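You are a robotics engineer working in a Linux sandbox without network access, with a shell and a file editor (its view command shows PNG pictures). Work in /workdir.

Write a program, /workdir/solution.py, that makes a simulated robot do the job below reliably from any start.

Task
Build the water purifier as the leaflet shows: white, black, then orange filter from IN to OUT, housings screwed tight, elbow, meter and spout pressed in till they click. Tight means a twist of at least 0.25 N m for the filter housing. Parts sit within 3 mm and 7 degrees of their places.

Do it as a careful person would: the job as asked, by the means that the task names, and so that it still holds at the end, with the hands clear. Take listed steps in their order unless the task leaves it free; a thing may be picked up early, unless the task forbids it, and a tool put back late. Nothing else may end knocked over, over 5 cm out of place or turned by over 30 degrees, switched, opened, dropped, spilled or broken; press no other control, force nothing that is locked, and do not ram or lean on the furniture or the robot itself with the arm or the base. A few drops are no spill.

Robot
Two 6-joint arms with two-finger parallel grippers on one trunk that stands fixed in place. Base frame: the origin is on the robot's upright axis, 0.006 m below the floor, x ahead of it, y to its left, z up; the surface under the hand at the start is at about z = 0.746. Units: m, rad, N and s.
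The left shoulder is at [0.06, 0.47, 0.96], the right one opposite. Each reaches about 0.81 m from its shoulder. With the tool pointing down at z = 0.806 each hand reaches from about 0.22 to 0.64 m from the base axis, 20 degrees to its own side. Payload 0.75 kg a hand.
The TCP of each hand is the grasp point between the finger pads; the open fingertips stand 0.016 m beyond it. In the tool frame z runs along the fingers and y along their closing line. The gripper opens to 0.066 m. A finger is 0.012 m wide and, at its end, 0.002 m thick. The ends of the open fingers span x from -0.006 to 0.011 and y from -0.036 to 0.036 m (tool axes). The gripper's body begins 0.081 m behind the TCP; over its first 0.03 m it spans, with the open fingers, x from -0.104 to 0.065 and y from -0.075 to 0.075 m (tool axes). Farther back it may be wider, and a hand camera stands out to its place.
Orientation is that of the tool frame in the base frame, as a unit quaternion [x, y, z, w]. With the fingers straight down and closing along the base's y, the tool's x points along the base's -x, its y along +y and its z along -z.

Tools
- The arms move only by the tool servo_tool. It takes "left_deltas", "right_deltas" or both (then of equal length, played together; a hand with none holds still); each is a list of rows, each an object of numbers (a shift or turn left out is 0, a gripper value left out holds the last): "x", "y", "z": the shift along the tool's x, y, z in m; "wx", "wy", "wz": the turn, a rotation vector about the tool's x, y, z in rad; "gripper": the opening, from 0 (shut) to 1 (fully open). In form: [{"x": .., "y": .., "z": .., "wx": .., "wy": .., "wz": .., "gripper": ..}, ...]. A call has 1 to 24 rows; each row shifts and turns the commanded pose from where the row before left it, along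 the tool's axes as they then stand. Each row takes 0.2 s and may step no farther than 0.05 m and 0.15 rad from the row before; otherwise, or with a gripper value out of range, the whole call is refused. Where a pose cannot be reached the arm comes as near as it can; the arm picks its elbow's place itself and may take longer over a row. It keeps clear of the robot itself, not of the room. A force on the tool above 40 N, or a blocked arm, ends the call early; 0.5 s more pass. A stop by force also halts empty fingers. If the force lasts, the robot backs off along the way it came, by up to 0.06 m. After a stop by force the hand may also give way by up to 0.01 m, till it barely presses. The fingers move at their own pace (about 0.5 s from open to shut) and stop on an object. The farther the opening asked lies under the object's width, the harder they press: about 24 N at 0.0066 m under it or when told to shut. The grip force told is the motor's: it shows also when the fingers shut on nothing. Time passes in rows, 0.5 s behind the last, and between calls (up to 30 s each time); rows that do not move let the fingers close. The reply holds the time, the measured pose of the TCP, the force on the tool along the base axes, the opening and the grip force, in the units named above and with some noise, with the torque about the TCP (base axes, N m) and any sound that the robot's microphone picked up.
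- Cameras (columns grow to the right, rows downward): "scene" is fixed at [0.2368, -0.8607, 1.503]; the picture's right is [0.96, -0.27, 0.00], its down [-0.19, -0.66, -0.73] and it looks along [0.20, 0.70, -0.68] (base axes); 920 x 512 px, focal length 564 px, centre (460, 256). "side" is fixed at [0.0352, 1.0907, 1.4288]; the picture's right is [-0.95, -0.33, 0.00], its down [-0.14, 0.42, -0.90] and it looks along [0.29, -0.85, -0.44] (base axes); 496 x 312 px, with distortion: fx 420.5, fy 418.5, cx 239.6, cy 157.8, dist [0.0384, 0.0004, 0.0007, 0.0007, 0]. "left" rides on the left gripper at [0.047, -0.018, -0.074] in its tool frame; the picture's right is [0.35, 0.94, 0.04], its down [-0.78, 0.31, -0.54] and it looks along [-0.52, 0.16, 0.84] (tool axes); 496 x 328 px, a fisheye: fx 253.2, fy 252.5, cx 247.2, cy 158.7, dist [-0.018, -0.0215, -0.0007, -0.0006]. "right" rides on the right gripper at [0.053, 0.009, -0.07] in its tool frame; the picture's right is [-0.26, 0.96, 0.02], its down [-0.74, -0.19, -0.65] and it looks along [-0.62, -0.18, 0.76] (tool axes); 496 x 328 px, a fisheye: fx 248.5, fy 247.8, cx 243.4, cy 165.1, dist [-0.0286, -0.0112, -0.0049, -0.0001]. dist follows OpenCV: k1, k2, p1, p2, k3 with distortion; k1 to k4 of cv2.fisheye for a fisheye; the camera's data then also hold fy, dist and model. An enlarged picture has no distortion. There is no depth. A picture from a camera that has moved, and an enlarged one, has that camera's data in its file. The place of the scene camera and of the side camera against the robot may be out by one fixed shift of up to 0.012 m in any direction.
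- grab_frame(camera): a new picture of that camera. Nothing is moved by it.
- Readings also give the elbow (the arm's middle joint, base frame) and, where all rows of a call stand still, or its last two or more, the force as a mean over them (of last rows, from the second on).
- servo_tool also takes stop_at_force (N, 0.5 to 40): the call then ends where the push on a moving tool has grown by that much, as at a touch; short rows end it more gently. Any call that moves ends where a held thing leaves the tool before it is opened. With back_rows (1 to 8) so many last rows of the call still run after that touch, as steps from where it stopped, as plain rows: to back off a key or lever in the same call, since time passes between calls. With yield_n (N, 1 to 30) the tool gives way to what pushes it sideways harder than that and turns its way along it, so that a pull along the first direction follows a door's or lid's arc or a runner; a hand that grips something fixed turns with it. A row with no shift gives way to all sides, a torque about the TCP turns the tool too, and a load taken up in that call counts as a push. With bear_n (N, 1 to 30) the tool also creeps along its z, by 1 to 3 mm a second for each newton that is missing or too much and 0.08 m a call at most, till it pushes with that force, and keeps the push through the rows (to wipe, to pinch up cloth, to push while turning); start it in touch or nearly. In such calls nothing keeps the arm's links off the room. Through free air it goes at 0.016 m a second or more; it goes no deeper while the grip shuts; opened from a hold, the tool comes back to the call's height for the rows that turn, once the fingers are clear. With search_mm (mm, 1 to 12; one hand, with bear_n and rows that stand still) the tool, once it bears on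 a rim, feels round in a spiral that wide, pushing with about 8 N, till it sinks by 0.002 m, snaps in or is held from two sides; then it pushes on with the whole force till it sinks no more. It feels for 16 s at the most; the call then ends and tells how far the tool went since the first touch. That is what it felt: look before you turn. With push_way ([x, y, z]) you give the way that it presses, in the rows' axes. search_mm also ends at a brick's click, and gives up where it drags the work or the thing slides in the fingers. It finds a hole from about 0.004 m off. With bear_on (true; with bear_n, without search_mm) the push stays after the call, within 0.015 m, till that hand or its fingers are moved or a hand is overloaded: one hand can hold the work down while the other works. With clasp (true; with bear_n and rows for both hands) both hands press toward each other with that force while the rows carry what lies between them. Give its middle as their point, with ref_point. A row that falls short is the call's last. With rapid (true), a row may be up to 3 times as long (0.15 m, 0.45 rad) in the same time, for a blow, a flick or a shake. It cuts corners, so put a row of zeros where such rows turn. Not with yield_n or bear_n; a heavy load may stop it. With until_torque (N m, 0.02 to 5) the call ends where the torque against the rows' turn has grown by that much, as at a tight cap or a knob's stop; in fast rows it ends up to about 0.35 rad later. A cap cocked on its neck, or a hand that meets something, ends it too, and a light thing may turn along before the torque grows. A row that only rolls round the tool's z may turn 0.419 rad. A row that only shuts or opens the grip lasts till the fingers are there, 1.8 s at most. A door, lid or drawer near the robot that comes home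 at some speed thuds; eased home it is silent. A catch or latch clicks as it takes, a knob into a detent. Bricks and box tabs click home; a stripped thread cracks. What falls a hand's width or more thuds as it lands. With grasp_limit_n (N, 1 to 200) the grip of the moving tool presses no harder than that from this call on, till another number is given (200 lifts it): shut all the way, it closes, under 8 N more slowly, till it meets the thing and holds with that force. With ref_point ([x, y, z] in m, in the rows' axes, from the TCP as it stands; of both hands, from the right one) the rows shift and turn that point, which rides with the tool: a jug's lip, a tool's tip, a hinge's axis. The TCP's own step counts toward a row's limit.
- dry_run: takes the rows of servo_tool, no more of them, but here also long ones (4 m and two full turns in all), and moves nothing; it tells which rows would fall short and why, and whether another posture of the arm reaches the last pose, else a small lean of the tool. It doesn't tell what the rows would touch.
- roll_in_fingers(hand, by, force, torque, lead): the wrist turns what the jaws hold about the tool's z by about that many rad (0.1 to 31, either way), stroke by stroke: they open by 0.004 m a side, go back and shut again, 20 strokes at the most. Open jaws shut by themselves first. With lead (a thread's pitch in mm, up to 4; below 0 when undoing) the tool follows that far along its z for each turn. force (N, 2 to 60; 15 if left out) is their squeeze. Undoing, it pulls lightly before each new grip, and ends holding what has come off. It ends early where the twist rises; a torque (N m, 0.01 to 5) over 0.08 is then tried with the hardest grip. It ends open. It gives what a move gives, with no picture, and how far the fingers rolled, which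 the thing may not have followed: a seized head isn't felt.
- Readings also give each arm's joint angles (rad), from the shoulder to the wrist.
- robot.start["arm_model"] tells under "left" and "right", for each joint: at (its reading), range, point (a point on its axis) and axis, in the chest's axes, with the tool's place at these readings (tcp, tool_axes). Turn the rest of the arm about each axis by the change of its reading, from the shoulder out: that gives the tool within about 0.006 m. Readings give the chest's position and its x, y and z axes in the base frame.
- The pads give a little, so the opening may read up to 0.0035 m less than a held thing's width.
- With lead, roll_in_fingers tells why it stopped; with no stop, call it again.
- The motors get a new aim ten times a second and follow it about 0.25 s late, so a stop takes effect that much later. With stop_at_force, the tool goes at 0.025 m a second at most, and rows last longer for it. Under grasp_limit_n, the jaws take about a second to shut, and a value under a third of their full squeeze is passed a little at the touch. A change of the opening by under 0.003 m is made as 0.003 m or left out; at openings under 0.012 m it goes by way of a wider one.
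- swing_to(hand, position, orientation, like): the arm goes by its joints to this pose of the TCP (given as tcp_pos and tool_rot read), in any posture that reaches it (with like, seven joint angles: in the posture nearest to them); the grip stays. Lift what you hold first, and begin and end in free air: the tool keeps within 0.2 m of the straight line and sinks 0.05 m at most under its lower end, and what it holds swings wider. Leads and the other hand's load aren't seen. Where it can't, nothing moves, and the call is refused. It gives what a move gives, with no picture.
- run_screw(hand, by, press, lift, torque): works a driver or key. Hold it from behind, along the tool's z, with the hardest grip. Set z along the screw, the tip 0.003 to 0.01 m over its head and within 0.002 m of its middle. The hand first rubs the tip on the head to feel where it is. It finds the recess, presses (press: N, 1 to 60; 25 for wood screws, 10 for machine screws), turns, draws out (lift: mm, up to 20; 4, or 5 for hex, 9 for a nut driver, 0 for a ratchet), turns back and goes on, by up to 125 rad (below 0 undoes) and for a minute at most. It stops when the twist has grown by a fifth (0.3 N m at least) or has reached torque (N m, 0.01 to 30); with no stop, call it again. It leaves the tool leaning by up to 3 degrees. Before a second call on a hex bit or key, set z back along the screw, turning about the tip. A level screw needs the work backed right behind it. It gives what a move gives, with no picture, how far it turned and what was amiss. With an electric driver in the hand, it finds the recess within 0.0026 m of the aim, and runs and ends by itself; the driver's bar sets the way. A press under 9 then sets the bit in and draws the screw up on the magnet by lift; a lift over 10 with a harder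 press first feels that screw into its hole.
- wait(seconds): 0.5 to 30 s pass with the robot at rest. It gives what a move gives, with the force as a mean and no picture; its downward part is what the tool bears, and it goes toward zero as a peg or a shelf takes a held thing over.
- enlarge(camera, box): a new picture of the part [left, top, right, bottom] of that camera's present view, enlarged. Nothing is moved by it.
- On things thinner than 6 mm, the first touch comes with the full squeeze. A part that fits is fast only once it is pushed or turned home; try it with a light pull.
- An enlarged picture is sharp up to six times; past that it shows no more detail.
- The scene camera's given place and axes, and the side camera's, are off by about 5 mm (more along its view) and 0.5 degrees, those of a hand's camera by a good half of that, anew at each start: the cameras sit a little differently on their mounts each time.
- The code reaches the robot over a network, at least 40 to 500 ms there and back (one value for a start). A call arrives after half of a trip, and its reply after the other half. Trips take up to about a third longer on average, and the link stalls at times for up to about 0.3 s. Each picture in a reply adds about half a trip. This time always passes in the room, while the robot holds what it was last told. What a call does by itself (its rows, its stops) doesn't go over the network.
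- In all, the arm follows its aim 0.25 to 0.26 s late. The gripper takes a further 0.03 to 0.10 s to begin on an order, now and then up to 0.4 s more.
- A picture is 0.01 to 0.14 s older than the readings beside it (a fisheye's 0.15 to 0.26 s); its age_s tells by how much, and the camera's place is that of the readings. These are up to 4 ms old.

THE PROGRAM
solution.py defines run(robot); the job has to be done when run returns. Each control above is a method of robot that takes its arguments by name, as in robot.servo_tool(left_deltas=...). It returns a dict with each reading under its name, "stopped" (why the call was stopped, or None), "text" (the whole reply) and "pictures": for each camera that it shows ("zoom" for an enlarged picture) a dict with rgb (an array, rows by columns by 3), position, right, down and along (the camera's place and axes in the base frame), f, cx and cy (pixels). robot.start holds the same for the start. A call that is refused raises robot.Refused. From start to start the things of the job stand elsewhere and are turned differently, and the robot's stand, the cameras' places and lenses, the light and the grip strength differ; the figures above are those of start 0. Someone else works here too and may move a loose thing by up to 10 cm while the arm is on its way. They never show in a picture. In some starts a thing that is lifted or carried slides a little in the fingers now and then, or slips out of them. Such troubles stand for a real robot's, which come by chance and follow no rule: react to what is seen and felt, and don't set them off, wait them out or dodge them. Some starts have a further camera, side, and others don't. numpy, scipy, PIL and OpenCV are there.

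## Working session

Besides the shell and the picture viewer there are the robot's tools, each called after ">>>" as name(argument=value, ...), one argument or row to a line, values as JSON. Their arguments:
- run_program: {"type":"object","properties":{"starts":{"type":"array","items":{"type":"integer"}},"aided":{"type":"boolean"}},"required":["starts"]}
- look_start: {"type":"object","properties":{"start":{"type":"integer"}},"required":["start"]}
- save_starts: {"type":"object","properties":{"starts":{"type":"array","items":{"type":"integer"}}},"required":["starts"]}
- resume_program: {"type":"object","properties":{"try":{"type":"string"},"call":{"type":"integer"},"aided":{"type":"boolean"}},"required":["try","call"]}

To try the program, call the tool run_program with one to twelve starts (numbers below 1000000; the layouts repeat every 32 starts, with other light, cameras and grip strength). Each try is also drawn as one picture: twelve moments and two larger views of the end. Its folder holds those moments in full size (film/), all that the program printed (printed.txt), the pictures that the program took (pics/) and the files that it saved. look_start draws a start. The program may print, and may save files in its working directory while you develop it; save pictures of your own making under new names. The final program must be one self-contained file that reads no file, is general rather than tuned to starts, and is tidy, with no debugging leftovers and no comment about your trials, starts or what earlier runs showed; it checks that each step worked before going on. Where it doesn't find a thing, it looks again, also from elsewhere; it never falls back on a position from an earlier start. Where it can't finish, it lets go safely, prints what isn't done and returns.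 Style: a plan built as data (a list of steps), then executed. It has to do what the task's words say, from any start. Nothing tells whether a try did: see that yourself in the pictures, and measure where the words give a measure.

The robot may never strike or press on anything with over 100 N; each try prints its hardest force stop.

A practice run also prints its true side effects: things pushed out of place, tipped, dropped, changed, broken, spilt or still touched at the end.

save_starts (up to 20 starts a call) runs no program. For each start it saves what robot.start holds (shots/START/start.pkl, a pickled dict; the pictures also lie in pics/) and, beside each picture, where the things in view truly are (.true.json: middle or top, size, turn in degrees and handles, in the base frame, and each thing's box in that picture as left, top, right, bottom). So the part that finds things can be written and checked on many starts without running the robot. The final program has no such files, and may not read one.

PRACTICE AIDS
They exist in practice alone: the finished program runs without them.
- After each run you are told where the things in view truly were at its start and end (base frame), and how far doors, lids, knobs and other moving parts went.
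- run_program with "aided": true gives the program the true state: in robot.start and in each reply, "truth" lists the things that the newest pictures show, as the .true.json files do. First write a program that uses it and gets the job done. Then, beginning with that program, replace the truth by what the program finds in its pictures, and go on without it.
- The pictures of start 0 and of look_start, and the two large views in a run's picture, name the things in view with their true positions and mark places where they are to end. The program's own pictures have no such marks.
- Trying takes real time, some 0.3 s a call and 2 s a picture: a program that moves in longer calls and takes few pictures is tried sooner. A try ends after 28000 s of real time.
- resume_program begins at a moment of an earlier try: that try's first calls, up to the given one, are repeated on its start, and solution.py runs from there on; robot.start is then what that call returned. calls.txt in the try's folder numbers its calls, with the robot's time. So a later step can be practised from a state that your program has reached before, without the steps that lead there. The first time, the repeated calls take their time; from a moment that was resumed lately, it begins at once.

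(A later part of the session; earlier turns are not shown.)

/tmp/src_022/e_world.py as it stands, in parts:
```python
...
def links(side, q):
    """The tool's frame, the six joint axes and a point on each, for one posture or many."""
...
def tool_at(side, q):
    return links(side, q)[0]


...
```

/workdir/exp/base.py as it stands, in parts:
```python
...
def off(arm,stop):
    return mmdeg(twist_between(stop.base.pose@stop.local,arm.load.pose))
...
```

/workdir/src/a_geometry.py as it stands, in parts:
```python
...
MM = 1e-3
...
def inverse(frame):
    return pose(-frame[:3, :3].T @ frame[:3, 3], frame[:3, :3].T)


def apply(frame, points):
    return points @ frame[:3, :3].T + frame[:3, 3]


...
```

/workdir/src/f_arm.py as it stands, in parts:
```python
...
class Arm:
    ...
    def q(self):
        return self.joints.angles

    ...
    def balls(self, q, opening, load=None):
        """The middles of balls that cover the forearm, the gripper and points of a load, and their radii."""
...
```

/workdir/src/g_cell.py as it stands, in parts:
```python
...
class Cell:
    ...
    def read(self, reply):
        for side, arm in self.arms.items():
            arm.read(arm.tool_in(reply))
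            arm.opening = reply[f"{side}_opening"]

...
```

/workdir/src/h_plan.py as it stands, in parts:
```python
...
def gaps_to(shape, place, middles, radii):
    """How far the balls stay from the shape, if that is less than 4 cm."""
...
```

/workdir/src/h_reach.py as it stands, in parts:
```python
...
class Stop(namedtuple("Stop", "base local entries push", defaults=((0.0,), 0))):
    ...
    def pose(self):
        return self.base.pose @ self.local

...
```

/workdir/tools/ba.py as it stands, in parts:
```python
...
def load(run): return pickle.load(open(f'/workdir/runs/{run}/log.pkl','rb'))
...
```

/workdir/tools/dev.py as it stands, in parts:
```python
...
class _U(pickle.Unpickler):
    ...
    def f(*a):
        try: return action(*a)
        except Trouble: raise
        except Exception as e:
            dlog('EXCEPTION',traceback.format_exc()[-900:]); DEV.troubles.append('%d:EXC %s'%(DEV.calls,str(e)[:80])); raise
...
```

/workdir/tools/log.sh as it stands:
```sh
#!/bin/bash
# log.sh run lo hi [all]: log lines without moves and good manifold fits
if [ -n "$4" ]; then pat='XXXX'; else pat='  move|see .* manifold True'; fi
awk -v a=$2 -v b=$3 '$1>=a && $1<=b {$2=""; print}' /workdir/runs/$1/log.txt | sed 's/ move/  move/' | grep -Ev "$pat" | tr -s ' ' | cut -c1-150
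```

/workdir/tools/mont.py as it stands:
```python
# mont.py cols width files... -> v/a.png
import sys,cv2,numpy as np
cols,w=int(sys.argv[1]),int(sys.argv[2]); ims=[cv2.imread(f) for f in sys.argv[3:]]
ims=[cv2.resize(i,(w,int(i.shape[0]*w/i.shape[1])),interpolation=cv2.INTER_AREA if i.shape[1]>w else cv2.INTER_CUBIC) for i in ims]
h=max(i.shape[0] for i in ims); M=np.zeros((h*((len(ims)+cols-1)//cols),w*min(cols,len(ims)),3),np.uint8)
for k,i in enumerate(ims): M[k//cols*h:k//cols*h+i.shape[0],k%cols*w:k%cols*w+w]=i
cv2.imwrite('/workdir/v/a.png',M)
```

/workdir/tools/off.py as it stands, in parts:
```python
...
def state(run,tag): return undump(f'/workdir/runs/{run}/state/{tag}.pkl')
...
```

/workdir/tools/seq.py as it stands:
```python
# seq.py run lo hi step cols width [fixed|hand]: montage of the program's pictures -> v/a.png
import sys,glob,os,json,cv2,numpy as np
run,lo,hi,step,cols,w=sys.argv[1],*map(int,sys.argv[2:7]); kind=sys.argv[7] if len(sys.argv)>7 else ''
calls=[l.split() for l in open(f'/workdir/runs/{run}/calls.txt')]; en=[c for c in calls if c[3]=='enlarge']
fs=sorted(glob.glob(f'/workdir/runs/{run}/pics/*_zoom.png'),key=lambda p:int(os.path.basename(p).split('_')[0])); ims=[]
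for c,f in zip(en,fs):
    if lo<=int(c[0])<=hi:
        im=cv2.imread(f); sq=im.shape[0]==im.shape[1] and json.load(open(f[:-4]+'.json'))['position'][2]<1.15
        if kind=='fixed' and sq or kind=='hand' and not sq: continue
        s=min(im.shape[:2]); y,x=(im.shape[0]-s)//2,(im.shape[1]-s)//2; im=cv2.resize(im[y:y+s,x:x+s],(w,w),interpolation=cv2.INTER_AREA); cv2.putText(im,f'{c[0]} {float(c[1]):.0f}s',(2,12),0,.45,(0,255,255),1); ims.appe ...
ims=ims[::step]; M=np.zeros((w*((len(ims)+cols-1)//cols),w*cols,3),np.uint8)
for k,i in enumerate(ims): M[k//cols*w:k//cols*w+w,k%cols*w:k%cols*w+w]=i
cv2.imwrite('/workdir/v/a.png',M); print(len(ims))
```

>>> run_program(
  starts=[0,2,3,5,7,9],
)

```text
start 0: the program ran to its end; ended at 2556 s after 1674 calls; force stops 0; side effects: none; picture: runs/034_start0/film.png
truly, at the start (base frame, m): sealing ring middle [0.335, -0.027, 0.763], turned 99.0 degrees; white filter middle [0.454, -0.326, 0.794], turned 52.0 degrees; filter plug middle [0.516, -0.413, 0.755], turned -53.0 degrees; sealing ring middle [0.346, -0.117, 0.763], turned 97.0 degrees; black filter middle [0.593, -0.472, 0.794], turned -7.0 degrees; filter plug middle [0.675, 0.083, 0.755], turned 20.0 degrees; sealing ring middle [0.356, -0.206, 0.763], turned -64.0 degrees; orange filter middle [0.416, -0.414, 0.794], turned 152.0 degrees; filter plug middle [0.47, -0.499, 0.755], turned 16.0 degrees; inlet strainer middle [0.565, -0.561, 0.755], turned -157.0 degrees; flow restrictor middle [0.316, -0.321, 0.755], turned 160.0 degrees; filter housing middle [0.669, 0.235, 0.776], turned 96.0 degrees; filter housing middle [0.4, 0.363, 0.776], turned -162.0 degrees; filter housing middle [0.514, 0.181, 0.776], turned -75.0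 degrees; inlet elbow middle [0.361, 0.259, 0.755], turned 60.0 degrees; pressure meter middle [0.583, 0.075, 0.767], turned -111.0 degrees
truly, at the end (base frame, m): sealing ring middle [0.544, -0.047, 0.779], turned 118.0 degrees; white filter middle [0.544, -0.047, 0.84], turned -33.0 degrees; filter plug middle [0.544, -0.047, 0.889], turned 58.0 degrees; sealing ring middle [0.545, -0.137, 0.779], turned 57.0 degrees; black filter middle [0.545, -0.137, 0.84], turned 5.0 degrees; filter plug middle [0.548, -0.227, 0.888], turned 4.0 degrees; sealing ring middle [0.547, -0.226, 0.779], turned -39.0 degrees; orange filter middle [0.548, -0.227, 0.84], turned 34.0 degrees; filter plug middle [0.545, -0.137, 0.888], turned 143.0 degrees; flow restrictor middle [0.471, -0.264, 0.785], turned -29.0 degrees; filter housing middle [0.548, -0.227, 0.843], turned -45.0 degrees; filter housing middle [0.543, -0.047, 0.843], turned 160.0 degrees; filter housing middle [0.545, -0.137, 0.843], turned -152.0 degrees; inlet elbow middle [0.464, -0.007, 0.823], turned -89.0 degrees; pressure meter middle [0.466, -0.094, 0.799], turned -39.0 degrees; outlet spout middle [0.447, -0.265, 0.855], turned -88.0 degrees
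set 0
DONE 107:meter slipped out of fingers|126:meter slipped out of fingers|590:plug is not where it was|629:plug slid in fingers|635:plug slid in fingers|642:plug slid in fingers|657:plug needs another hold|776:housing is not where it was|1224:something held right arm up|1234:strainer slipped out of fingers|1328:strainer was not found
calls 1674 pics 463 sim 2556s cpu 275s mem 282MB

start 2: the program ran to its end; ended at 1826 s after 1214 calls; force stops 0; side effects: none; picture: runs/034_start2/film.png
truly, at the start (base frame, m): sealing ring middle [0.348, 0.025, 0.748], turned 92.0 degrees; white filter middle [0.767, -0.32, 0.779], turned 42.0 degrees; filter plug middle [0.278, -0.112, 0.74], turned 29.0 degrees; sealing ring middle [0.352, -0.07, 0.748], turned -88.0 degrees; black filter middle [0.335, -0.256, 0.779], turned -70.0 degrees; filter plug middle [0.429, -0.449, 0.74], turned 171.0 degrees; sealing ring middle [0.353, -0.155, 0.748], turned 92.0 degrees; orange filter middle [0.489, -0.35, 0.779], turned 86.0 degrees; filter plug middle [0.413, -0.1, 0.74], turned -34.0 degrees; inlet strainer middle [0.454, -0.256, 0.74], turned 132.0 degrees; flow restrictor middle [0.519, -0.244, 0.74], turned -68.0 degrees; filter housing middle [0.351, 0.443, 0.761], turned 29.0 degrees; filter housing middle [0.537, 0.184, 0.761], turned -175.0 degrees; filter housing middle [0.607, 0.417, 0.761], turned -150.0 degrees; inlet elbow middle [0.527, 0.275, 0.741], turned -14.0 degrees; pressure meter middle [0.303, 0.191, 0.752], turned 84.0 degrees
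truly, at the end (base frame, m): 
set 0
FAILED 26 put the strainer into IN 610:plug is not where it was|1176:strainer needs another hold|1179:strainer is not where it was|1206:no hand can bring strainer to its place|1208:no hand can bring strainer to its place|1210:no hand can bring strainer to its place|1212:no hand can bring strainer to its place
calls 1214 pics 363 sim 1764s cpu 260s mem 287MB

start 3: the program ran to its end; ended at 1576 s after 865 calls; force stops 0; side effects: none; picture: runs/034_start3/film.png
truly, at the start (base frame, m): sealing ring middle [0.323, -0.09, 0.765], turned -86.0 degrees; white filter middle [0.424, -0.435, 0.796], turned -17.0 degrees; filter plug middle [0.467, -0.328, 0.757], turned -79.0 degrees; sealing ring middle [0.324, -0.177, 0.765], turned 71.0 degrees; black filter middle [0.644, -0.181, 0.796], turned 19.0 degrees; filter plug middle [0.496, -0.297, 0.757], turned 31.0 degrees; sealing ring middle [0.327, -0.265, 0.765], turned 92.0 degrees; orange filter middle [0.576, -0.345, 0.796], turned -93.0 degrees; filter plug middle [0.668, -0.335, 0.757], turned 20.0 degrees; inlet strainer middle [0.585, -0.109, 0.757], turned -106.0 degrees; flow restrictor middle [0.604, -0.267, 0.757], turned -158.0 degrees; filter housing middle [0.374, 0.369, 0.778], turned 157.0 degrees; filter housing middle [0.6, 0.188, 0.778], turned 62.0 degrees; filter housing middle [0.452, 0.257, 0.778], turned 12.0 degrees; inlet elbow middle [0.492, 0.127, 0.758], turned 112.0 degrees; pressure meter middle [0.505, 0.364, 0.769], turned 4.0 degrees
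truly, at the end (base frame, m): sealing ring middle [0.495, -0.008, 0.781], turned -71.0 degrees; white filter middle [0.495, -0.009, 0.842], turned -124.0 degrees; filter plug middle [0.623, -0.217, 0.757], turned 33.0 degrees; sealing ring middle [0.516, -0.187, 0.781], turned 178.0 degrees; black filter middle [0.506, -0.098, 0.842], turned 13.0 degrees; filter plug middle [0.494, -0.009, 0.89], turned -11.0 degrees; sealing ring middle [0.506, -0.098, 0.781], turned 40.0 degrees; orange filter middle [0.516, -0.188, 0.842], turned -76.0 degrees; filter plug middle [0.507, -0.099, 0.89], turned 8.0 degrees; inlet strainer middle [0.345, 0.007, 0.757], turned -106.0 degrees; flow restrictor middle [0.469, -0.354, 0.754], turned 37.0 degrees; filter housing middle [0.374, 0.369, 0.778], turned 157.0 degrees; filter housing middle [0.6, 0.188, 0.778], turned 62.0 degrees; filter housing middle [0.504, 0.222, 0.81], turned -160.0 degrees; inlet elbow middle [0.492, 0.127, 0.758], turned 112.0 degrees; pressure meter middle [0.479, 0.334, 0.762], turned 168.0 degrees
set 1
FAILED 19 push a plug into the orange filter 113:something held right arm up|115:something held right arm up|117:something held right arm up|119:something held right arm up|127:plug needs another hold|618:fingers missed plug|631:plug needs another hold|634:plug is not where it was|758:plug is not where it was|823:plug slid in fingers|829:plug slid in fingers|837:plug slid in fingers|853:plug needs another hold|858:plug is not where it was
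calls 865 pics 283 sim 1575s cpu 259s mem 284MB

start 5: the program ran to its end; ended at 2359 s after 1473 calls; force stops 0; side effects: none; picture: runs/034_start5/film.png
truly, at the start (base frame, m): sealing ring middle [0.288, 0.019, 0.76], turned -77.0 degrees; white filter middle [0.36, -0.308, 0.791], turned -105.0 degrees; filter plug middle [0.59, -0.313, 0.752], turned 13.0 degrees; sealing ring middle [0.31, -0.068, 0.76], turned -79.0 degrees; black filter middle [0.327, -0.412, 0.791], turned -60.0 degrees; filter plug middle [0.617, -0.452, 0.752], turned -28.0 degrees; sealing ring middle [0.332, -0.155, 0.76], turned 104.0 degrees; orange filter middle [0.509, -0.328, 0.791], turned -87.0 degrees; filter plug middle [0.612, -0.104, 0.752], turned -151.0 degrees; inlet strainer middle [0.597, -0.173, 0.753], turned -79.0 degrees; flow restrictor middle [0.527, 0.133, 0.753], turned 151.0 degrees; filter housing middle [0.595, 0.045, 0.773], turned -57.0 degrees; filter housing middle [0.404, 0.373, 0.773], turned 14.0 degrees; filter housing middle [0.711, 0.251, 0.773], turned -70.0 degrees; inlet elbow middle [0.329, 0.101, 0.753], turned -76.0 degrees; pressure meter middle [0.542, 0.215, 0.765], turned -55.0 degrees
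truly, at the end (base frame, m): sealing ring middle [0.487, -0.002, 0.776], turned 11.0 degrees; white filter middle [0.487, -0.002, 0.837], turned 139.0 degrees; filter plug middle [0.487, -0.003, 0.885], turned -26.0 degrees; sealing ring middle [0.489, -0.183, 0.776], turned -2.0 degrees; black filter middle [0.488, -0.092, 0.837], turned -17.0 degrees; sealing ring middle [0.488, -0.092, 0.776], turned -136.0 degrees; orange filter middle [0.488, -0.182, 0.837], turned -87.0 degrees; filter plug middle [0.488, -0.182, 0.886], turned -81.0 degrees; inlet strainer middle [0.408, 0.032, 0.783], turned -156.0 degrees; flow restrictor middle [0.411, -0.218, 0.783], turned 167.0 degrees; filter housing middle [0.487, -0.092, 0.84], turned 138.0 degrees; filter housing middle [0.488, -0.182, 0.84], turned -87.0 degrees; filter housing middle [0.486, -0.002, 0.84], turned 109.0 degrees; inlet elbow middle [0.408, 0.039, 0.82], turned -89.0 degrees; pressure meter middle [0.409, -0.048, 0.797], turned 23.0 degrees; outlet spout middle [0.387, -0.218, 0.852], turned -90.0 degrees
set 1
DONE 121:plug is not where it was|140:fingers missed plug|643:plug slid in fingers
calls 1473 pics 379 sim 2358s cpu 281s mem 280MB

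start 7: the program ran to its end; ended at 1539 s after 1038 calls; force stops 0; side effects: none; picture: runs/034_start7/film.png
truly, at the start (base frame, m): sealing ring middle [0.329, -0.007, 0.76], turned -72.0 degrees; white filter middle [0.516, -0.571, 0.791], turned 61.0 degrees; filter plug middle [0.536, -0.264, 0.752], turned -168.0 degrees; sealing ring middle [0.327, -0.096, 0.76], turned -92.0 degrees; black filter middle [0.44, -0.246, 0.791], turned -58.0 degrees; filter plug middle [0.313, -0.328, 0.752], turned 52.0 degrees; sealing ring middle [0.326, -0.187, 0.76], turned 89.0 degrees; orange filter middle [0.601, -0.117, 0.791], turned -127.0 degrees; filter plug middle [0.462, -0.321, 0.752], turned -112.0 degrees; inlet strainer middle [0.287, -0.266, 0.752], turned 10.0 degrees; flow restrictor middle [0.372, 0.428, 0.752], turned 30.0 degrees; filter housing middle [0.534, 0.157, 0.773], turned -5.0 degrees; filter housing middle [0.553, 0.25, 0.773], turned -20.0 degrees; filter housing middle [0.438, 0.32, 0.773], turned 59.0 degrees; inlet elbow middle [0.351, 0.109, 0.753], turned -3.0 degrees; pressure meter middle [0.304, 0.371, 0.764], turned 23.0 degrees
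truly, at the end (base frame, m): sealing ring middle [0.496, -0.143, 0.776], turned 135.0 degrees; white filter middle [0.494, 0.037, 0.837], turned -146.0 degrees; filter plug middle [0.495, -0.142, 0.885], turned 83.0 degrees; sealing ring middle [0.493, 0.038, 0.776], turned -61.0 degrees; black filter middle [0.495, -0.053, 0.837], turned -157.0 degrees; filter plug middle [0.496, -0.053, 0.893], turned -23.0 degrees; sealing ring middle [0.495, -0.052, 0.776], turned -81.0 degrees; orange filter middle [0.496, -0.142, 0.837], turned 154.0 degrees; filter plug middle [0.494, 0.036, 0.885], turned -42.0 degrees; inlet strainer middle [0.287, -0.266, 0.752], turned 10.0 degrees; flow restrictor middle [0.394, 0.366, 0.749], turned -28.0 degrees; filter housing middle [0.534, 0.157, 0.773], turned -5.0 degrees; filter housing middle [0.494, -0.053, 0.845], turned -145.0 degrees; filter housing middle [0.429, 0.23, 0.805], turned 100.0 degrees; inlet elbow middle [0.351, 0.109, 0.753], turned -3.0 degrees; pressure meter middle [0.322, 0.374, 0.763], turned 150.0 degrees
set 1
FAILED 22 screw a housing tight over the black filter 110:plug is not where it was|186:plug is not where it was|436:something held left arm up|739:plug needs another hold|914:housing is not down on its ring|935:housing is not down on its ring|960:housing is not down on its ring|981:housing is not down on its ring|1015:housing is not down on its ring|1034:housing is not down on its ring
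calls 1038 pics 306 sim 1538s cpu 363s mem 296MB

start 9: the program ran to its end; ended at 2226 s after 1816 calls; force stops 4, the hardest at 62 N; side effects: none; picture: runs/034_start9/film.png
truly, at the start (base frame, m): sealing ring middle [0.39, 0.195, 0.75], turned 98.0 degrees; white filter middle [0.423, -0.157, 0.781], turned -172.0 degrees; filter plug middle [0.69, -0.205, 0.742], turned -8.0 degrees; sealing ring middle [0.403, 0.106, 0.75], turned 98.0 degrees; black filter middle [0.542, -0.132, 0.781], turned -157.0 degrees; filter plug middle [0.346, -0.078, 0.742], turned -20.0 degrees; sealing ring middle [0.416, 0.017, 0.75], turned 95.0 degrees; orange filter middle [0.437, -0.242, 0.781], turned 125.0 degrees; filter plug middle [0.584, -0.225, 0.742], turned 8.0 degrees; inlet strainer middle [0.557, -0.249, 0.743], turned -40.0 degrees; flow restrictor middle [0.662, 0.406, 0.743], turned -31.0 degrees; filter housing middle [0.661, -0.054, 0.764], turned 88.0 degrees; filter housing middle [0.706, 0.193, 0.764], turned 79.0 degrees; filter housing middle [0.789, 0.455, 0.764], turned -52.0 degrees; inlet elbow middle [0.622, 0.517, 0.744], turned 149.0 degrees; pressure meter middle [0.552, 0.348, 0.755], turned 151.0 degrees
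truly, at the end (base frame, m): sealing ring middle [0.581, 0.201, 0.766], turned 23.0 degrees; white filter middle [0.582, 0.201, 0.828], turned -169.0 degrees; filter plug middle [0.564, 0.021, 0.876], turned 36.0 degrees; sealing ring middle [0.572, 0.112, 0.766], turned 35.0 degrees; black filter middle [0.573, 0.112, 0.828], turned -83.0 degrees; filter plug middle [0.573, 0.113, 0.876], turned -6.0 degrees; sealing ring middle [0.565, 0.023, 0.766], turned 34.0 degrees; orange filter middle [0.564, 0.022, 0.828], turned 79.0 degrees; inlet strainer middle [0.45, 0.05, 0.74], turned 15.0 degrees; flow restrictor middle [0.662, 0.406, 0.743], turned -31.0 degrees; filter housing middle [0.581, 0.202, 0.83], turned -175.0 degrees; filter housing middle [0.564, 0.022, 0.83], turned 157.0 degrees; filter housing middle [0.573, 0.112, 0.83], turned 147.0 degrees; inlet elbow middle [0.622, 0.517, 0.744], turned 149.0 degrees; pressure meter middle [0.485, 0.432, 0.755], turned 70.0 degrees; outlet spout middle [0.573, 0.433, 0.742], turned -102.0 degrees
set 0
FAILED 26 put the strainer into IN 895:plug is not where it was|1570:strainer is not where it was|1659:strainer was not found|1746:strainer was not found|1799:something held right arm up|1802:something held right arm up|1805:something held right arm up|1806:something held right arm up
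calls 1816 pics 677 sim 2226s cpu 248s mem 241MB
```

```bash
cd /workdir && f(){ tools/log.sh $1 $2 $3 | grep -v " at \|search\|see .* manifold" | cut -c1-135; echo; }; f 034_start0 95 135; f 034_start0 586 690
```

```text
95 see left meter True e0.94 c0.57 s1.00 [ 0.7 0.3 -0.1 -0.3 -0.1 -0. ]
97 see left meter True e0.96 c0.79 s1.00 [-0. 0.2 -0. -0.3 -0.1 -0. ]
101 CLOSED meter op 36.2 of 38.0 [-0.9 0.3 -0.2 0.2 -0.1 0.1]
106 see left meter True e0.94 c0.70 s0.90 [-0.4 0.2 0.7 -0.2 -0.1 -0.3]
106 INHAND meter [-0.5 0.1 -0.2 0.3 0.2 0. ]
107 STOPPED stopped in row 6 (left hand): the held thing left the tool; the commanded pose is now the measured one
107 SOUND thud
107 TROUBLE the meter slipped out of the fingers
107 FAILMOVE left 33 [ 114.5 -190.2 119.9 -100.6 -20.9 91.4] dq [ -21.2 109.5 -748.1 -545.2 -98.1 -1623.8] q [-0.74, 0.56, 2.01, 1.29, 
115 LOCATED meter True [574.7 103.1 884.5] [569.6 77.8 760.5] [-0.9 -0.3 0.4]
118 see left meter True e0.95 c0.97 s1.00 [ 0.8 0.4 0.6 -0.1 0.2 0. ]
120 see left meter True e0.97 c0.92 s1.00 [ 0.3 -0.3 0.6 0.1 0.1 0. ]
124 CLOSED meter op 36.5 of 38.0 [ 0. -0.5 -0.9 0.3 -0.1 0. ]
126 TROUBLE the meter slipped out of the fingers
126 FAILMOVE left 1 [-0.3 -1.2 5.3 -0.6 -0.3 -0.3] dq [ -0.2 -17.3 17.9 -3.9 -13.1 3.4] q [-0.74, 1.05, 0.78, 0.27, 1.06, -1.22] F [12.
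127 STOPPED stopped in row 1 (left hand): the held thing left the tool; the commanded pose is now the measured one

586 see scene white filter True e1.00 c0.99 s0.32 [-0.1 0.1 -0.1 0.3 -0.3 0.3]
587 see side white filter True e0.99 c0.84 s0.52 [ 0. -0.1 -0. -0.1 0. -0.1]
587 see side plug True e1.00 c0.67 s0.66 [-0.2 -0.3 -0.3 -2. -0.4 0.6]
587 SEEN plug True [ 0.5 89.7 103.9 0.1 -1.5 110.5]
587 STEP 17 push a plug into the black filter
587 LEG plug 2.5 0.6s right tilt 12>45 w24 from [ 523.8 -495.4 757.3] to [ 0. 0. 86.5] yaw -10 True
590 see right plug False e0.34 c0.87 s1.00 [ 2.4 2.1 4.2 -14.4 3.8 7.3]
590 TROUBLE the plug is not where it was
609 LOCATED plug True [ 523.8 -495.4 757.3] [ 519.9 -495.8 757. ] [-0.4 -0.7 0.6]
609 LEG plug 2.4 0.7s right tilt 42>15 w24 from [ 519.9 -495.8 757. ] to [ 0. 0. 86.5] yaw 50 True
612 see right plug True e0.81 c0.82 s1.00 [-0.5 -1.4 3. 5.9 -2.6 -2. ]
614 see right plug True e0.98 c0.95 s1.00 [-1.9 2.2 -1.8 -7.5 -5.6 -3.3]
618 CLOSED plug op 23.0 of 24.0 [ 0.4 0.7 0.1 0. -0.1 0.2]
622 see right plug True e0.96 c0.43 s0.73 [ 1. -0.4 -0.9 1.5 6. 1.4]
622 INHAND plug [-0.3 -0.8 -0.2 2.8 0.2 -0.5]
622 LEG plug 2.6 0.0s right held tilt 41>15 w24 from [ 523.2 -496. 791.9] to [ 0. 0. 86.5] yaw -10 True
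627 see scene black filter True e0.88 c0.89 s0.56 [-0. 0.1 0.5 0. -0.1 0. ]
627 see scene plug True e0.94 c0.70 s0.15 [ 0.5 -1.5 -0.4 2.4 1.6 -0.7]
628 see side black filter True e0.83 c0.82 s0.56 [-0. 0.1 0.5 0.4 -0. -0.1]
628 see side plug True e0.96 c0.96 s0.70 [ 0.9 -1.1 1.7 9.5 11.7 2.4]
629 see right black filter True e0.92 c0.92 s0.55 [-0.2 0.1 0.2 -0.1 -0.1 -0.1]
629 see right plug True e0.96 c0.79 s0.73 [ 0.4 -0.2 0.7 -0.9 0.6 -0.3]
629 INHAND plug [ 0.2 -1.4 -1. 3.8 0.9 6.8]
629 TROUBLE the plug slid in the fingers
629 LEG plug 2.6 0.0s right held tilt 15>16 w24 from [ 543.5 -134. 908.7] to [ 0. 0. 86.5] yaw -50 True
633 see scene black filter True e0.89 c0.90 s0.55 [ 0. 0.1 0.5 0.1 -0.1 0. ]
633 see scene plug True e0.68 c0.96 s0.40 [ 0.2 -1.2 2.2 6.3 -0.8 0.2]
634 see side black filter True e0.83 c0.81 s0.54 [-0.1 -0.1 0.3 0.3 0. -0. ]
634 see side plug True e0.59 c0.56 s0.64 [ 1.2 -0.5 0.1 -1.4 5. -1.9]
635 see right black filter True e0.89 c0.89 s0.57 [-0.1 0.4 0.3 -0.3 -0.2 -0. ]
635 see right plug True e0.81 c0.49 s0.69 [ 0.3 -0.2 0.8 0.5 -0.4 0.1]
635 INHAND plug [-1.1 0.2 -0.9 -0.9 -4.8 2.1]
635 TROUBLE the plug slid in the fingers
635 LEG plug 2.7 0.0s right held tilt 16>19 w24 from [ 542.7 -134.5 906.1] to [ 0. 0. 86.5] yaw 40 True
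641 see side black filter True e0.85 c0.78 s0.55 [ 0. -0.1 0.3 0.4 0. 0. ]
641 see side plug True e0.93 c0.71 s0.67 [-0.7 -0.6 2.7 5.7 -3.3 2.7]
642 see right black filter True e0.90 c0.93 s0.48 [ 0. 0. 0. 0.2 -0.1 -0.1]
642 see right plug True e0.96 c0.66 s0.78 [-1.2 -0.9 0.3 1.4 -0.9 -1.7]
642 INHAND plug [ 0.3 -0.3 0.5 4.4 1. -3.5]
642 TROUBLE the plug slid in the fingers
647 see right plug True e1.00 c0.88 s0.71 [-1.7 0. -0.2 1.2 -7.4 -1. ]
647 INHAND plug [ 0.5 0.3 -0.2 -3. 1.8 1.3]
657 see right plug True e1.00 c0.93 s1.00 [-1.4 -0.9 0.9 0. -0. -0. ]
657 SEEN plug True [-127. -20.1 -29.8 0.1 -0.1 -56.4]
657 TROUBLE the plug needs another hold
657 LEG plug 2.4 0.8s right tilt 15>15 w24 from [ 417.1 -158.7 754.9] to [ 0. 0. 86.5] yaw 160 True
660 see right plug True e1.00 c0.61 s1.00 [-0.8 -0.5 0.6 0.1 0. 0. ]
662 see right plug True e1.00 c0.45 s1.00 [ 0.2 -0.6 0.7 0.1 0. 0. ]
666 CLOSED plug op 22.6 of 24.0 [ 0.2 0. 0.1 0.1 0. -0.2]
670 see right plug True e0.86 c0.53 s0.67 [ 0. 0.1 0.4 -0.1 -0.1 -0.2]
670 INHAND plug [ 0.2 0.2 0. -0. -0.1 -0. ]
670 LEG plug 2.4 0.0s right held tilt 15>15 w24 from [ 417.6 -158.2 788. ] to [ 0. 0. 86.5] yaw 160 True
675 see scene black filter True e0.85 c0.91 s0.56 [-0.1 -0. 0.4 0.1 -0.1 0. ]
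675 see scene plug True e0.76 c0.92 s0.52 [ 0.8 -1.2 1. 3.7 0.9 -1.2]
676 see side black filter True e0.87 c0.76 s0.55 [-0. -0. 0.3 0.3 0. -0. ]
676 see side plug True e0.73 c0.89 s0.72 [ 0.6 0.3 0.5 1.3 1.1 -2. ]
677 see right black filter True e0.86 c0.95 s0.78 [-0.1 0.3 0.4 -0.5 -0.1 -0.1]
677 see right plug True e0.92 c0.93 s0.67 [-0.4 -0.3 -0.1 0.4 -0.3 -0.4]
677 INHAND plug [-0.1 -0. 0.2 1.1 -1.3 -0. ]
```

```bash
cd /workdir && cat tools/fits.py
```

```text
# fits.py cols width pattern run... : montage of the overlays whose log line matches
import sys,re,glob,subprocess
cols,w,pat=sys.argv[1:4]; fs=[]
for run in sys.argv[4:]:
    lo,hi=0,9999
    if ':' in run: run,lo,hi=run.split(':'); lo,hi=int(lo),int(hi)
    cnt={}
    for l in open(f'/workdir/runs/{run}/log.txt'):
        p=l.split()
        if len(p)>2 and p[2]=='see':
            n=int(p[0]); k=cnt.get(n,0); cnt[n]=k+1; g=sorted(glob.glob(f'/workdir/runs/{run}/fit/{n:04d}_*'))
            if re.search(pat,l) and lo<=n<=hi and k<len(g): fs.append(g[k])
print(len(fs),' '.join(f.split('/')[3][9:]+':'+f.split('/')[-1][:4].lstrip('0') for f in fs[:40])); subprocess.run(['python3','/workdir/tools/mont.py',cols,w]+fs[:40])
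```

```bash
cd /workdir && cat > tools/f.sh <<'EOF'
#!/bin/bash
# f.sh run lo hi: terse log
/workdir/tools/log.sh $1 $2 $3 | grep -v " at \|search\|see .* manifold\|see .* filter True" | cut -c1-135; echo
EOF
chmod +x tools/f.sh; tools/f.sh 034_start0 1215 1240;  tools/f.sh 034_start0 1325 1400 | head -20; tools/f.sh 034_start2 1170 1208; grep "strainer" runs/034_start2/log.txt | grep -v search | head -20 | cut -c1-140
```

```text
1215 TURN 133>139 got 136.3 right tilt 30 T [0.5, -0.13, 0.85]
1220 see right housing True e0.86 c0.87 s0.86 [-0.4 -0.5 0.1 0.2 -0. -0. ]
1221 see scene housing True e0.88 c0.86 s0.90 [-0.1 -0.3 0.2 -0.3 0. -0. ]
1222 see side housing True e0.92 c0.87 s0.63 [-0.3 0.1 0.3 -0.2 -0.1 0. ]
1222 SEEN housing True [ -0.3 -90.1 5. 0.1 0. 0.1]
1222 STEP 26 put the strainer into IN
1222 LEG strainer 2.2 0.5s right tilt 15>15 w12 from [ 481.3 -463.8 755.9] to [-78. 125. 31.] yaw 180 True
1224 TROUBLE something held the right arm up
1224 FAILMOVE right 18 [15.9 -3.8 14.1 -0.7 -1.3 2.9] dq [ -1.1 3.2 -61.7 -23.1 29.4 -45.1] q [0.09, 0.55, 1.58, -0.16, 1.23, 2.6] F [3
1224 LEG strainer 2.2 0.5s right tilt 15>15 w12 from [ 481.3 -463.8 755.9] to [-78. 125. 31.] yaw 150 True
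1227 see right strainer True e0.54 c0.89 s1.00 [-1.9 -0.9 -1.1 0.1 0.1 0.1]
1229 see right strainer True e0.58 c0.90 s1.00 [-0.9 -1.2 -1.3 0.1 0. 0. ]
1233 CLOSED strainer op 9.8 of 12.0 [ 0.6 1.1 -0.5 -0.1 0. -0.2]
1234 STOPPED stopped in row 2 (right hand): the held thing left the tool; the commanded pose is now the measured one
1234 TROUBLE the strainer slipped out of the fingers
1234 FAILMOVE right 1 [ 2.3 0.1 2.6 0.2 -0.2 0.1] dq [-1.5 -2.3 -7.8 3.5 5.2 -7.4] q [0.13, 0.6, 1.69, -0.28, 0.99, 2.22] F [1.9, 0.6, 

1328 LOCATED strainer False [ 484.6 -460. 767.3]
1328 TROUBLE the strainer was not found
1335 LOCATED strainer True [ 484.6 -460. 767.3] [ 485.8 -465. 752.9] [-0.5 -0.9 0. ]
1335 LEG strainer 3.1 0.4s right tilt 20>70 w12 from [ 485.8 -465. 752.9] to [-78. 125. 31.] yaw 0 True
1338 see right strainer True e0.89 c0.70 s1.00 [-0.2 0.1 -1. -0.1 0.2 -0.6]
1340 see right strainer True e0.90 c0.70 s1.00 [-0. 0.6 -1.1 -0.1 0.1 -0.1]
1344 CLOSED strainer op 11.3 of 12.0 [ 0.1 -0.2 -0.7 0.2 0.2 -0.2]
1348 see right strainer True e0.95 c0.70 s0.73 [-0.4 0.6 -1.2 -0.2 0.2 -0.5]
1348 INHAND strainer [ 0.6 0.1 -0. 0.4 -0. 0.1]
1348 LEG strainer 2.4 0.0s right held tilt 21>70 w12 from [ 486.8 -465.3 789.1] to [-78. 125. 31.] yaw 0 True
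1353 see scene strainer True e1.00 c0.90 s0.32 [-1. -0.3 -0.6 -0.4 0. -0.1]
1354 see side strainer True e1.00 c0.70 s0.36 [-0.2 0.1 -0. 0.5 0.3 -0.6]
1355 see right strainer True e0.94 c0.70 s0.73 [-0.2 -0.2 -0. -0.1 -0. 0.1]
1355 INHAND strainer [ 0.6 -0.1 -0.1 0.1 0.1 -0. ]
1366 STEP 27 put the restrictor into OUT
1366 LEG restrictor 2.1 0.8s right tilt 5>5 w12 from [ 314.8 -319.4 756.2] to [ -78. -125. 31.] yaw 90 True
1369 see right restrictor True e0.98 c0.83 s1.00 [ 0.3 0.4 -0.9 0.1 0.1 0.1]
1371 see right restrictor True e0.99 c0.98 s1.00 [ 0.2 0.5 -1.1 -0. 0.1 0.1]
1375 CLOSED restrictor op 11.5 of 12.0 [-0.4 0.7 0.9 -0.1 -0. -0.1]
1379 see right restrictor True e0.98 c0.91 s0.66 [-0.1 0.2 -0.6 -0.1 -0.2 -0.2]
1171 see right housing True e0.76 c0.96 s0.86 [-0.1 -0.8 0.3 0.4 0. 0.1]
1172 see scene housing True e0.97 c0.89 s0.89 [ 0. -0.2 -0.2 -0.4 0.1 -0.3]
1173 see side housing True e0.91 c0.93 s1.00 [-0.2 0.1 -0.5 -0.2 0. -0. ]
1173 SEEN housing True [ -0.1 -90.2 4.9 0.1 0.1 0.3]
1173 STEP 26 put the strainer into IN
1173 LEG strainer 2.4 0.3s right tilt 30>30 w12 from [ 537.8 -395.7 740.7] to [-78. 125. 31.] yaw 140 True
1176 see right strainer True e0.54 c0.90 s0.93 [-0. -3.7 -9. 0. 0.1 0.1]
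1176 TROUBLE the strainer needs another hold
1176 LEG strainer 2.4 0.3s right tilt 30>30 w12 from [ 539.3 -386.4 740.5] to [-78. 125. 31.] yaw 110 True
1179 see right strainer False e0.34 c0.95 s1.00 [-3.1 -1. -2.5 0. -0. 0. ]
1179 TROUBLE the strainer is not where it was
1204 LOCATED strainer True [ 539.3 -386.4 740.5] [ 190.9 -517.9 740.6] [ 0. -0. 1.]
1204 LEG strainer inf 1.1s
1205 see scene strainer True e0.69 c0.66 s0.78 [ 0. -0.1 -0.2 0.1 -0. 0.1]
1206 see side strainer False e0.00 c0.09 s1.00 [0. 0. 0. 0. 0. 0.]
1206 LEG strainer inf 1.1s
1206 LEG strainer inf 1.1s
1206 LEG strainer inf 1.1s
1206 LEG strainer inf 1.1s
1206 LEG strainer inf 1.1s
1206 LEG strainer inf 1.1s
1206 LEG strainer inf 1.1s
1206 LEG strainer inf 1.1s
1206 LEG strainer inf 1.1s
1206 LEG strainer inf 1.1s
1206 LEG strainer inf 1.1s
1206 TROUBLE no hand can bring the strainer to its place
1206 LEG strainer inf 1.2s
1207 see scene strainer True e0.67 c0.65 s0.78 [ 0. -0.1 -0.2 0.1 -0. 0.1]
1208 see side strainer False e0.00 c0.09 s1.00 [0. 0. 0. 0. 0. 0.]
1208 LEG strainer inf 1.2s
1208 LEG strainer inf 1.2s
1208 LEG strainer inf 1.2s
1208 LEG strainer inf 1.2s
1208 LEG strainer inf 1.1s
1208 LEG strainer inf 1.1s
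1208 LEG strainer inf 1.2s
1208 LEG strainer inf 1.1s
1208 LEG strainer inf 1.2s
1208 LEG strainer inf 1.2s
1208 LEG strainer inf 1.1s
1208 TROUBLE no hand can bring the strainer to its place
1208 LEG strainer inf 1.2s

 208  340.8 STEP 6 topple strainer
 211  361.2    see right strainer True e0.96 c0.95 s1.00 [ 0.2 -0.7 -0.6  0.2  0.  -0. ]
 213  362.9    see right strainer True e0.97 c0.95 s1.00 [-0.   0.3 -0.4  0.2 -0.  -0. ]
 217  367.6 CLOSED strainer op 11.2 of 12.0 [-0.4 -0.9  0.1 -0.1  0.2  0. ]
 222  371.8    see right strainer True e0.97 c0.94 s0.68 [ 0.   0.1 -0.3  0.1 -0.3  0. ]
 222  371.8   INHAND strainer [-0.1 -0.1  0.   0.  -0.1  0. ]
 226  380.8    see right strainer True e0.97 c0.07 s0.67 [-0.1  0.  -0.1 -0.1 -0.5 -0. ]
 226  380.8   INHAND strainer [ 0.   0.  -0.   0.1  0.1  0. ]
 234  389.6 TOPPLED strainer
 241  394.6 LOCATED strainer True [ 538.  -391.6  744.7] [ 537.6 -395.2  740. ] [0. 0. 1.]
 414  633.6 LEG strainer 2.3 0.3s right  tilt 30>30 w12 from [ 537.3 -395.3  741.3] to [-78. 125.  31.] yaw 140 True
 778 1061.0 LEG strainer 2.4 0.3s right  tilt 30>30 w12 from [ 537.8 -395.5  741.2] to [-78. 125.  31.] yaw 140 True
1173 1729.1 STEP 26 put the strainer into IN
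1173 1729.1 LEG strainer 2.4 0.3s right  tilt 30>30 w12 from [ 537.8 -395.7  740.7] to [-78. 125.  31.] yaw 140 True
1176 1736.0    see right strainer True e0.54 c0.90 s0.93 [-0.  -3.7 -9.   0.   0.1  0.1]
1176 1736.0 TROUBLE the strainer needs another hold
1176 1736.0 LEG strainer 2.4 0.3s right  tilt 30>30 w12 from [ 539.3 -386.4  740.5] to [-78. 125.  31.] yaw 110 True
1179 1739.4    see right strainer False e0.34 c0.95 s1.00 [-3.1 -1.  -2.5  0.  -0.   0. ]
1179 1739.4 TROUBLE the strainer is not where it was
1204 1764.4 LOCATED strainer True [ 539.3 -386.4  740.5] [ 190.9 -517.9  740.6] [ 0. -0.  1.]
```

```bash
cd /workdir && tools/f.sh 034_start9 1564 1810; grep "LOCATED strainer" runs/034_start9/log.txt;  python3 tools/fits.py 7 200 "strainer" 034_start0:1215:1400 034_start2:1170:1208 034_start9:1564:1810
```

```text
1565 LOCATED strainer True None [553. 386.7 742.3] [-0.2 1. 0. ]
1565 LEG strainer 3.1 0.6s left tilt 15>75 w12 from [553. 386.7 742.3] to [-78. 125. 31.] yaw -70 True
1568 see left strainer None e0.47 c0.70 s0.39 [ 2. 1.8 0.9 -1.4 -5.2 13.4]
1569 see scene strainer False
1570 TROUBLE the strainer is not where it was
1659 LOCATED strainer False [553. 386.7 742.3]
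1659 TROUBLE the strainer was not found
1746 LOCATED strainer False [553. 386.7 742.3]
1746 TROUBLE the strainer was not found
1782 LOCATED strainer True [553. 386.7 742.3] [ 525.1 -219.9 742.3] [0.3 1. 0. ]
1782 LEG strainer 10.0 1.8s right tilt 20>70 w12 from [ 525.1 -219.9 742.3] to [508.3 51. 29.7] yaw 70 False
1785 see right strainer True e0.79 c0.70 s1.00 [ 1.8 -0.9 -0.8 1.9 -4.6 12.7]
1787 see right strainer True e0.89 c0.70 s1.00 [-0.1 0.1 -0. 0.3 -0.6 1.7]
1791 CLOSED strainer op 11.2 of 12.0 [ 0.7 -0.8 -0.1 0.2 -0.2 0.2]
1796 see right strainer True e0.88 c0.70 s0.72 [ 0.4 0.1 0.8 -2.9 0.1 1.4]
1796 INHAND strainer [ 0. 0. 0.1 -0.4 2.3 -0. ]
1796 LEG strainer 7.1 1.6s right held tilt 20>68 w12 from [ 525.6 -220.5 776.6] to [508.3 51. 29.7] yaw 70 False
1799 TROUBLE something held the right arm up
1799 FAILMOVE right 1 [ 1.4 1. 7.9 0.3 -0.1 0. ] dq [ -0.9 -12.8 -1.2 -13.6 -1.9 17.5] q [0.73, 1.0, 1.3, 2.12, 0.54, -2.39] F [-2.8, -
1799 LEG strainer 7.8 1.6s right held tilt 68>68 w12 from [509.7 52. 794.9] to [508.3 51. 29.7] yaw 70 False
1801 INHAND strainer [0. 0. 0. 0. 0. 0.]
1802 TROUBLE something held the right arm up
1802 FAILMOVE right 1 [ 0.7 0.1 12.5 1.1 -0.3 0.1] dq [ -3. -22.6 11.1 0.4 11.6 4.9] q [0.73, 1.01, 1.3, 2.12, 0.54, -2.4] F [-0.7, -1.
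1802 LEG strainer 8.5 1.6s right held tilt 69>68 w12 from [509.1 51.3 795.6] to [508.3 51. 29.7] yaw 70 False
1804 INHAND strainer [0. 0. 0. 0. 0. 0.]
1805 TROUBLE something held the right arm up
1805 FAILMOVE right 1 [ 1.3 0.7 12.1 0.7 -0.1 0.3] dq [ -3.1 -20.9 3.4 -19.7 5.1 23.7] q [0.73, 1.01, 1.3, 2.12, 0.54, -2.4] F [-0.9, -
1806 TROUBLE something held the right arm up
1806 FAILMOVE right 38 [ 34.7 97. 34.9 -32.8 -115.7 123. ] dq [ 22.9 111.5 54.4 1729.6 -259. -4567.3] q [0.71, 0.85, 1.26, 0.35, 0.75, 

 343  440.8 LOCATED strainer False [ 532.9 -226.   748.9]
 432  507.6 LOCATED strainer False [ 532.9 -226.   748.9]
1565 2002.6 LOCATED strainer True None [553.  386.7 742.3] [-0.2  1.   0. ]
1659 2078.7 LOCATED strainer False [553.  386.7 742.3]
1746 2145.4 LOCATED strainer False [553.  386.7 742.3]
1782 2164.6 LOCATED strainer True [553.  386.7 742.3] [ 525.1 -219.9  742.3] [0.3 1.  0. ]
19 0:1227 0:1229 0:1338 0:1340 0:1348 0:1353 0:1354 0:1355 2:1176 2:1179 2:1205 2:1206 2:1207 2:1208 9:1568 9:1569 9:1785 9:1787 9:1796
```

View /workdir/v/a.png

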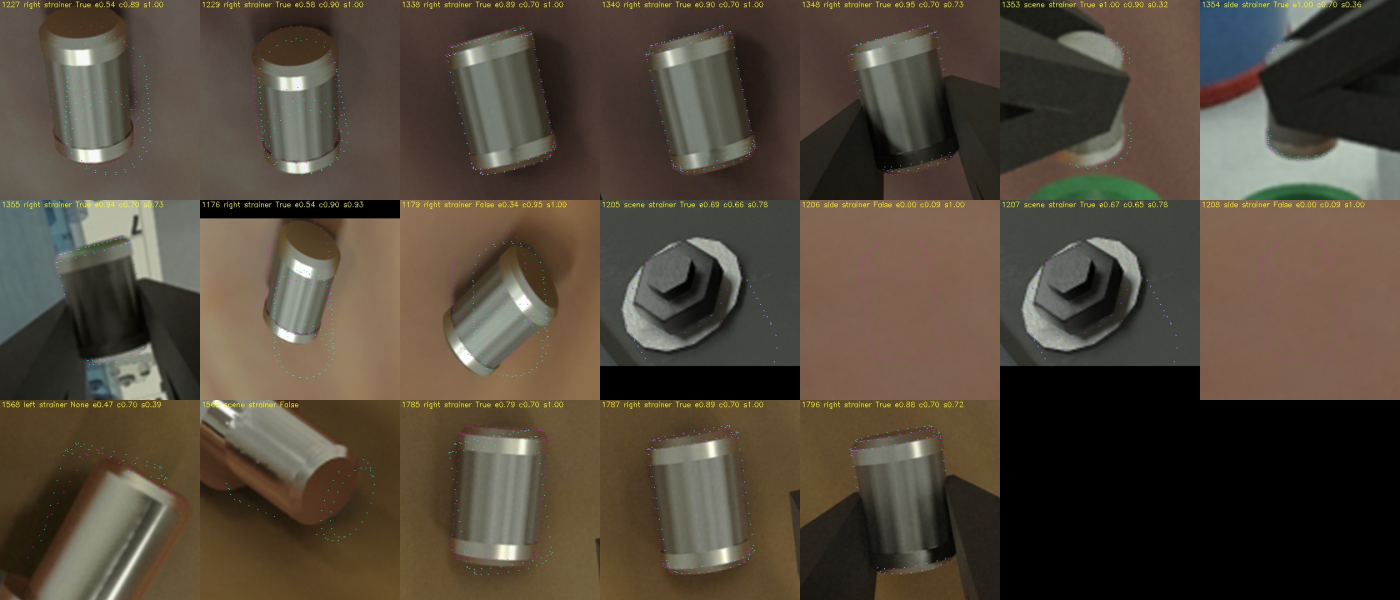

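```bash
cd /workdir && tools/log.sh 034_start9 1796 1816 all | cut -c1-170; cat > tools/near.py <<'EOF'
# near.py run state side q...: nearest obstacles to the arm
exec(open('/workdir/tools/off.py').read())
w=state(sys.argv[1],sys.argv[2]); c=w.cell; D=pickle.load(open(f'/workdir/runs/{sys.argv[1]}/moves.pkl','rb')); arm=c.arms[sys.argv[3]]; q=np.array(eval(sys.argv[4]))
m,r=arm.balls(q,float(sys.argv[5])*MM); T=tool_at(arm.side,q); print('tcp',T[:3,3]/MM,'x',T[:3,0].round(2)*10,'y',T[:3,1].round(2)*10,'z',T[:3,2].round(2)*10,'table',c.table.pose[2,3])
L=apply(inverse(T),m)/MM
g=m[:,2]-r-c.table.pose[2,3]; out=[(g[k],'table',L[k],r[k]) for k in np.argsort(g)[:2]]
for t in c.known:
    g=gaps_to(t.shape,t.pose,m,r); k=g.argmin(); out.append((g[k],t.name,L[k],r[k]))
for g,n,l,rr in sorted(out,key=lambda a:a[0])[:5]: print('%.0f'%(g/MM),n,l,rr)
print('links',links(arm.side,q)[2]/MM)
EOF
python3 tools/near.py 034_start9 s25 right "[0.73, 1.0, 1.3, 2.12, 0.54, -2.39]" 11;  python3 tools/seq.py 034_start9 1796 1816 1 4 370
```

```text
1796 see right strainer True e0.88 c0.70 s0.72 [ 0.4 0.1 0.8 -2.9 0.1 1.4]
1796 INHAND strainer [ 0. 0. 0.1 -0.4 2.3 -0. ]
1796 LEG strainer 7.1 1.6s right held tilt 20>68 w12 from [ 525.6 -220.5 776.6] to [508.3 51. 29.7] yaw 70 False
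1798 move right 27 err [-1.7 2.9 6.9 0.8 0.2 0.5] F [ 9.7 9.5 -5.4] T [-0.06, -0.02, 0.26] op 11.2
1799 STOPPED stopped in row 2 (right hand): the force on the tool passed its limit at 40 N (the readings are from after the stop); the commanded pose 
1799 TROUBLE something held the right arm up
1799 FAILMOVE right 1 [ 1.4 1. 7.9 0.3 -0.1 0. ] dq [ -0.9 -12.8 -1.2 -13.6 -1.9 17.5] q [0.73, 1.0, 1.3, 2.12, 0.54, -2.39] F [-2.8, -2.9, 3.4]
1799 LEG strainer 7.8 1.6s right held tilt 68>68 w12 from [509.7 52. 794.9] to [508.3 51. 29.7] yaw 70 False
1800 move right 3 err [ 0.9 -0.9 1.3 -0.1 0.2 -0.6] F [15.5 16.2 -7.5] T [0.15, -0.1, 0.38] op 11.2
1801 move right 1 err [ 0.9 -0.6 7.8 0.5 -0.4 -0.1] F [-13.4 -12.4 18.2] T [-1.11, 0.1, -0.51] op 11.2
1801 at [-62.8 -70.3 19.9 -0.1 -0.4 74.7]
1801 INHAND strainer [0. 0. 0. 0. 0. 0.]
1802 STOPPED stopped in row 2 (right hand): the force on the tool passed its limit at 40 N (the readings are from after the stop); the commanded pose 
1802 TROUBLE something held the right arm up
1802 FAILMOVE right 1 [ 0.7 0.1 12.5 1.1 -0.3 0.1] dq [ -3. -22.6 11.1 0.4 11.6 4.9] q [0.73, 1.01, 1.3, 2.12, 0.54, -2.4] F [-0.7, -1.3, 3.0]
1802 LEG strainer 8.5 1.6s right held tilt 69>68 w12 from [509.1 51.3 795.6] to [508.3 51. 29.7] yaw 70 False
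1803 move right 3 err [ 1.3 -0.4 1.4 -0. -0.1 -0.4] F [ 8.8 8.2 -4.5] T [-0.01, 0.02, 0.18] op 11.2
1804 move right 1 err [ 1.6 -0. 7.8 0.5 -0.1 0. ] F [-21.8 -21.1 23.3] T [-1.46, 0.23, -0.89] op 11.3
1804 at [-62.3 -69.6 19.9 0.1 -0.4 74.8]
1804 INHAND strainer [0. 0. 0. 0. 0. 0.]
1805 STOPPED stopped in row 2 (right hand): the force on the tool passed its limit at 44 N (the readings are from after the stop); the commanded pose 
1805 TROUBLE something held the right arm up
1805 FAILMOVE right 1 [ 1.3 0.7 12.1 0.7 -0.1 0.3] dq [ -3.1 -20.9 3.4 -19.7 5.1 23.7] q [0.73, 1.01, 1.3, 2.12, 0.54, -2.4] F [-0.9, -2.4, 3.6]
1806 STOPPED stopped in row 3 (right hand): the force on the tool passed its limit at 62 N (the readings are from after the stop); the commanded pose 
1806 TROUBLE something held the right arm up
1806 FAILMOVE right 38 [ 34.7 97. 34.9 -32.8 -115.7 123. ] dq [ 22.9 111.5 54.4 1729.6 -259. -4567.3] q [0.71, 0.85, 1.26, 0.35, 0.75, 2.23] F [18.3, 
1807 move right 1 err [ 0.2 1. 7. 1.3 -0.3 0.6] F [-10.8 -7.9 15.1] T [-0.94, 0.04, -0.43] op 11.3 push 0
1807 at [-62.8 -70.6 19.2 0.5 0.4 74.4]
1809 move right 1 err [ 1.5 -8.9 -13.1 -0.3 1.6 -0.2] F [ 9.7 8.9 -8.7] T [-0.15, 0.04, -0.17] op 26.3 push 0
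1810 move right 1 err [ -2.3 -5.4 -10.5 -0.1 1.2 -0.1] F [-8.9 -8.1 6.1] T [0.03, -0.05, 0.09] op 26.3 push 0
1811 move right 2 err [1. 0.1 7.5 2.1 0.3 0.4] F [ 8. 6.3 -7.4] T [0.12, -0.05, 0.25] op 26.3 push -6
1812 move right 3 err [ -2.6 -3.9 -11.8 0.2 1.6 0.1] F [10.3 9.4 -8.7] T [0.2, 0.04, 0.13] op 26.3 push 0
1814 move right 28 err [ 11.5 -8.4 -14.9 1. 0.4 0.4] F [ 4.1 -6.3 3.4] T [0.02, -0.11, 0.04] op 26.3
1814 FAILED 26 put the strainer into IN
1816 calls 1816 pics 677 sim 2226s cpu 248s mem 241MB
tcp [502.4  43.4 797.6] x [-1.2 -3.5 -9.3] y [-9.4  3.4 -0. ] z [ 3.2  8.7 -3.7] table 0.7361882407497837
-5 manifold [ 19.6 -11.1 -39.7] 0.0
16 rack [ 60.8  13.5 -80.5] 0.016
19 table [ 60.8  13.5 -80.5] 0.016
26 housing [ 14.7 -20.9 -14.7] 0.0
32 ring [ 12.8 -16.8  -5.7] 0.0
links [[  60.  -470.   960. ]
 [  60.  -470.   960. ]
 [ 272.3 -280.  1071.6]
 [ 439.  -130.8  871.7]
 [ 439.  -130.8  871.7]
 [ 439.  -130.8  871.7]]
3
```

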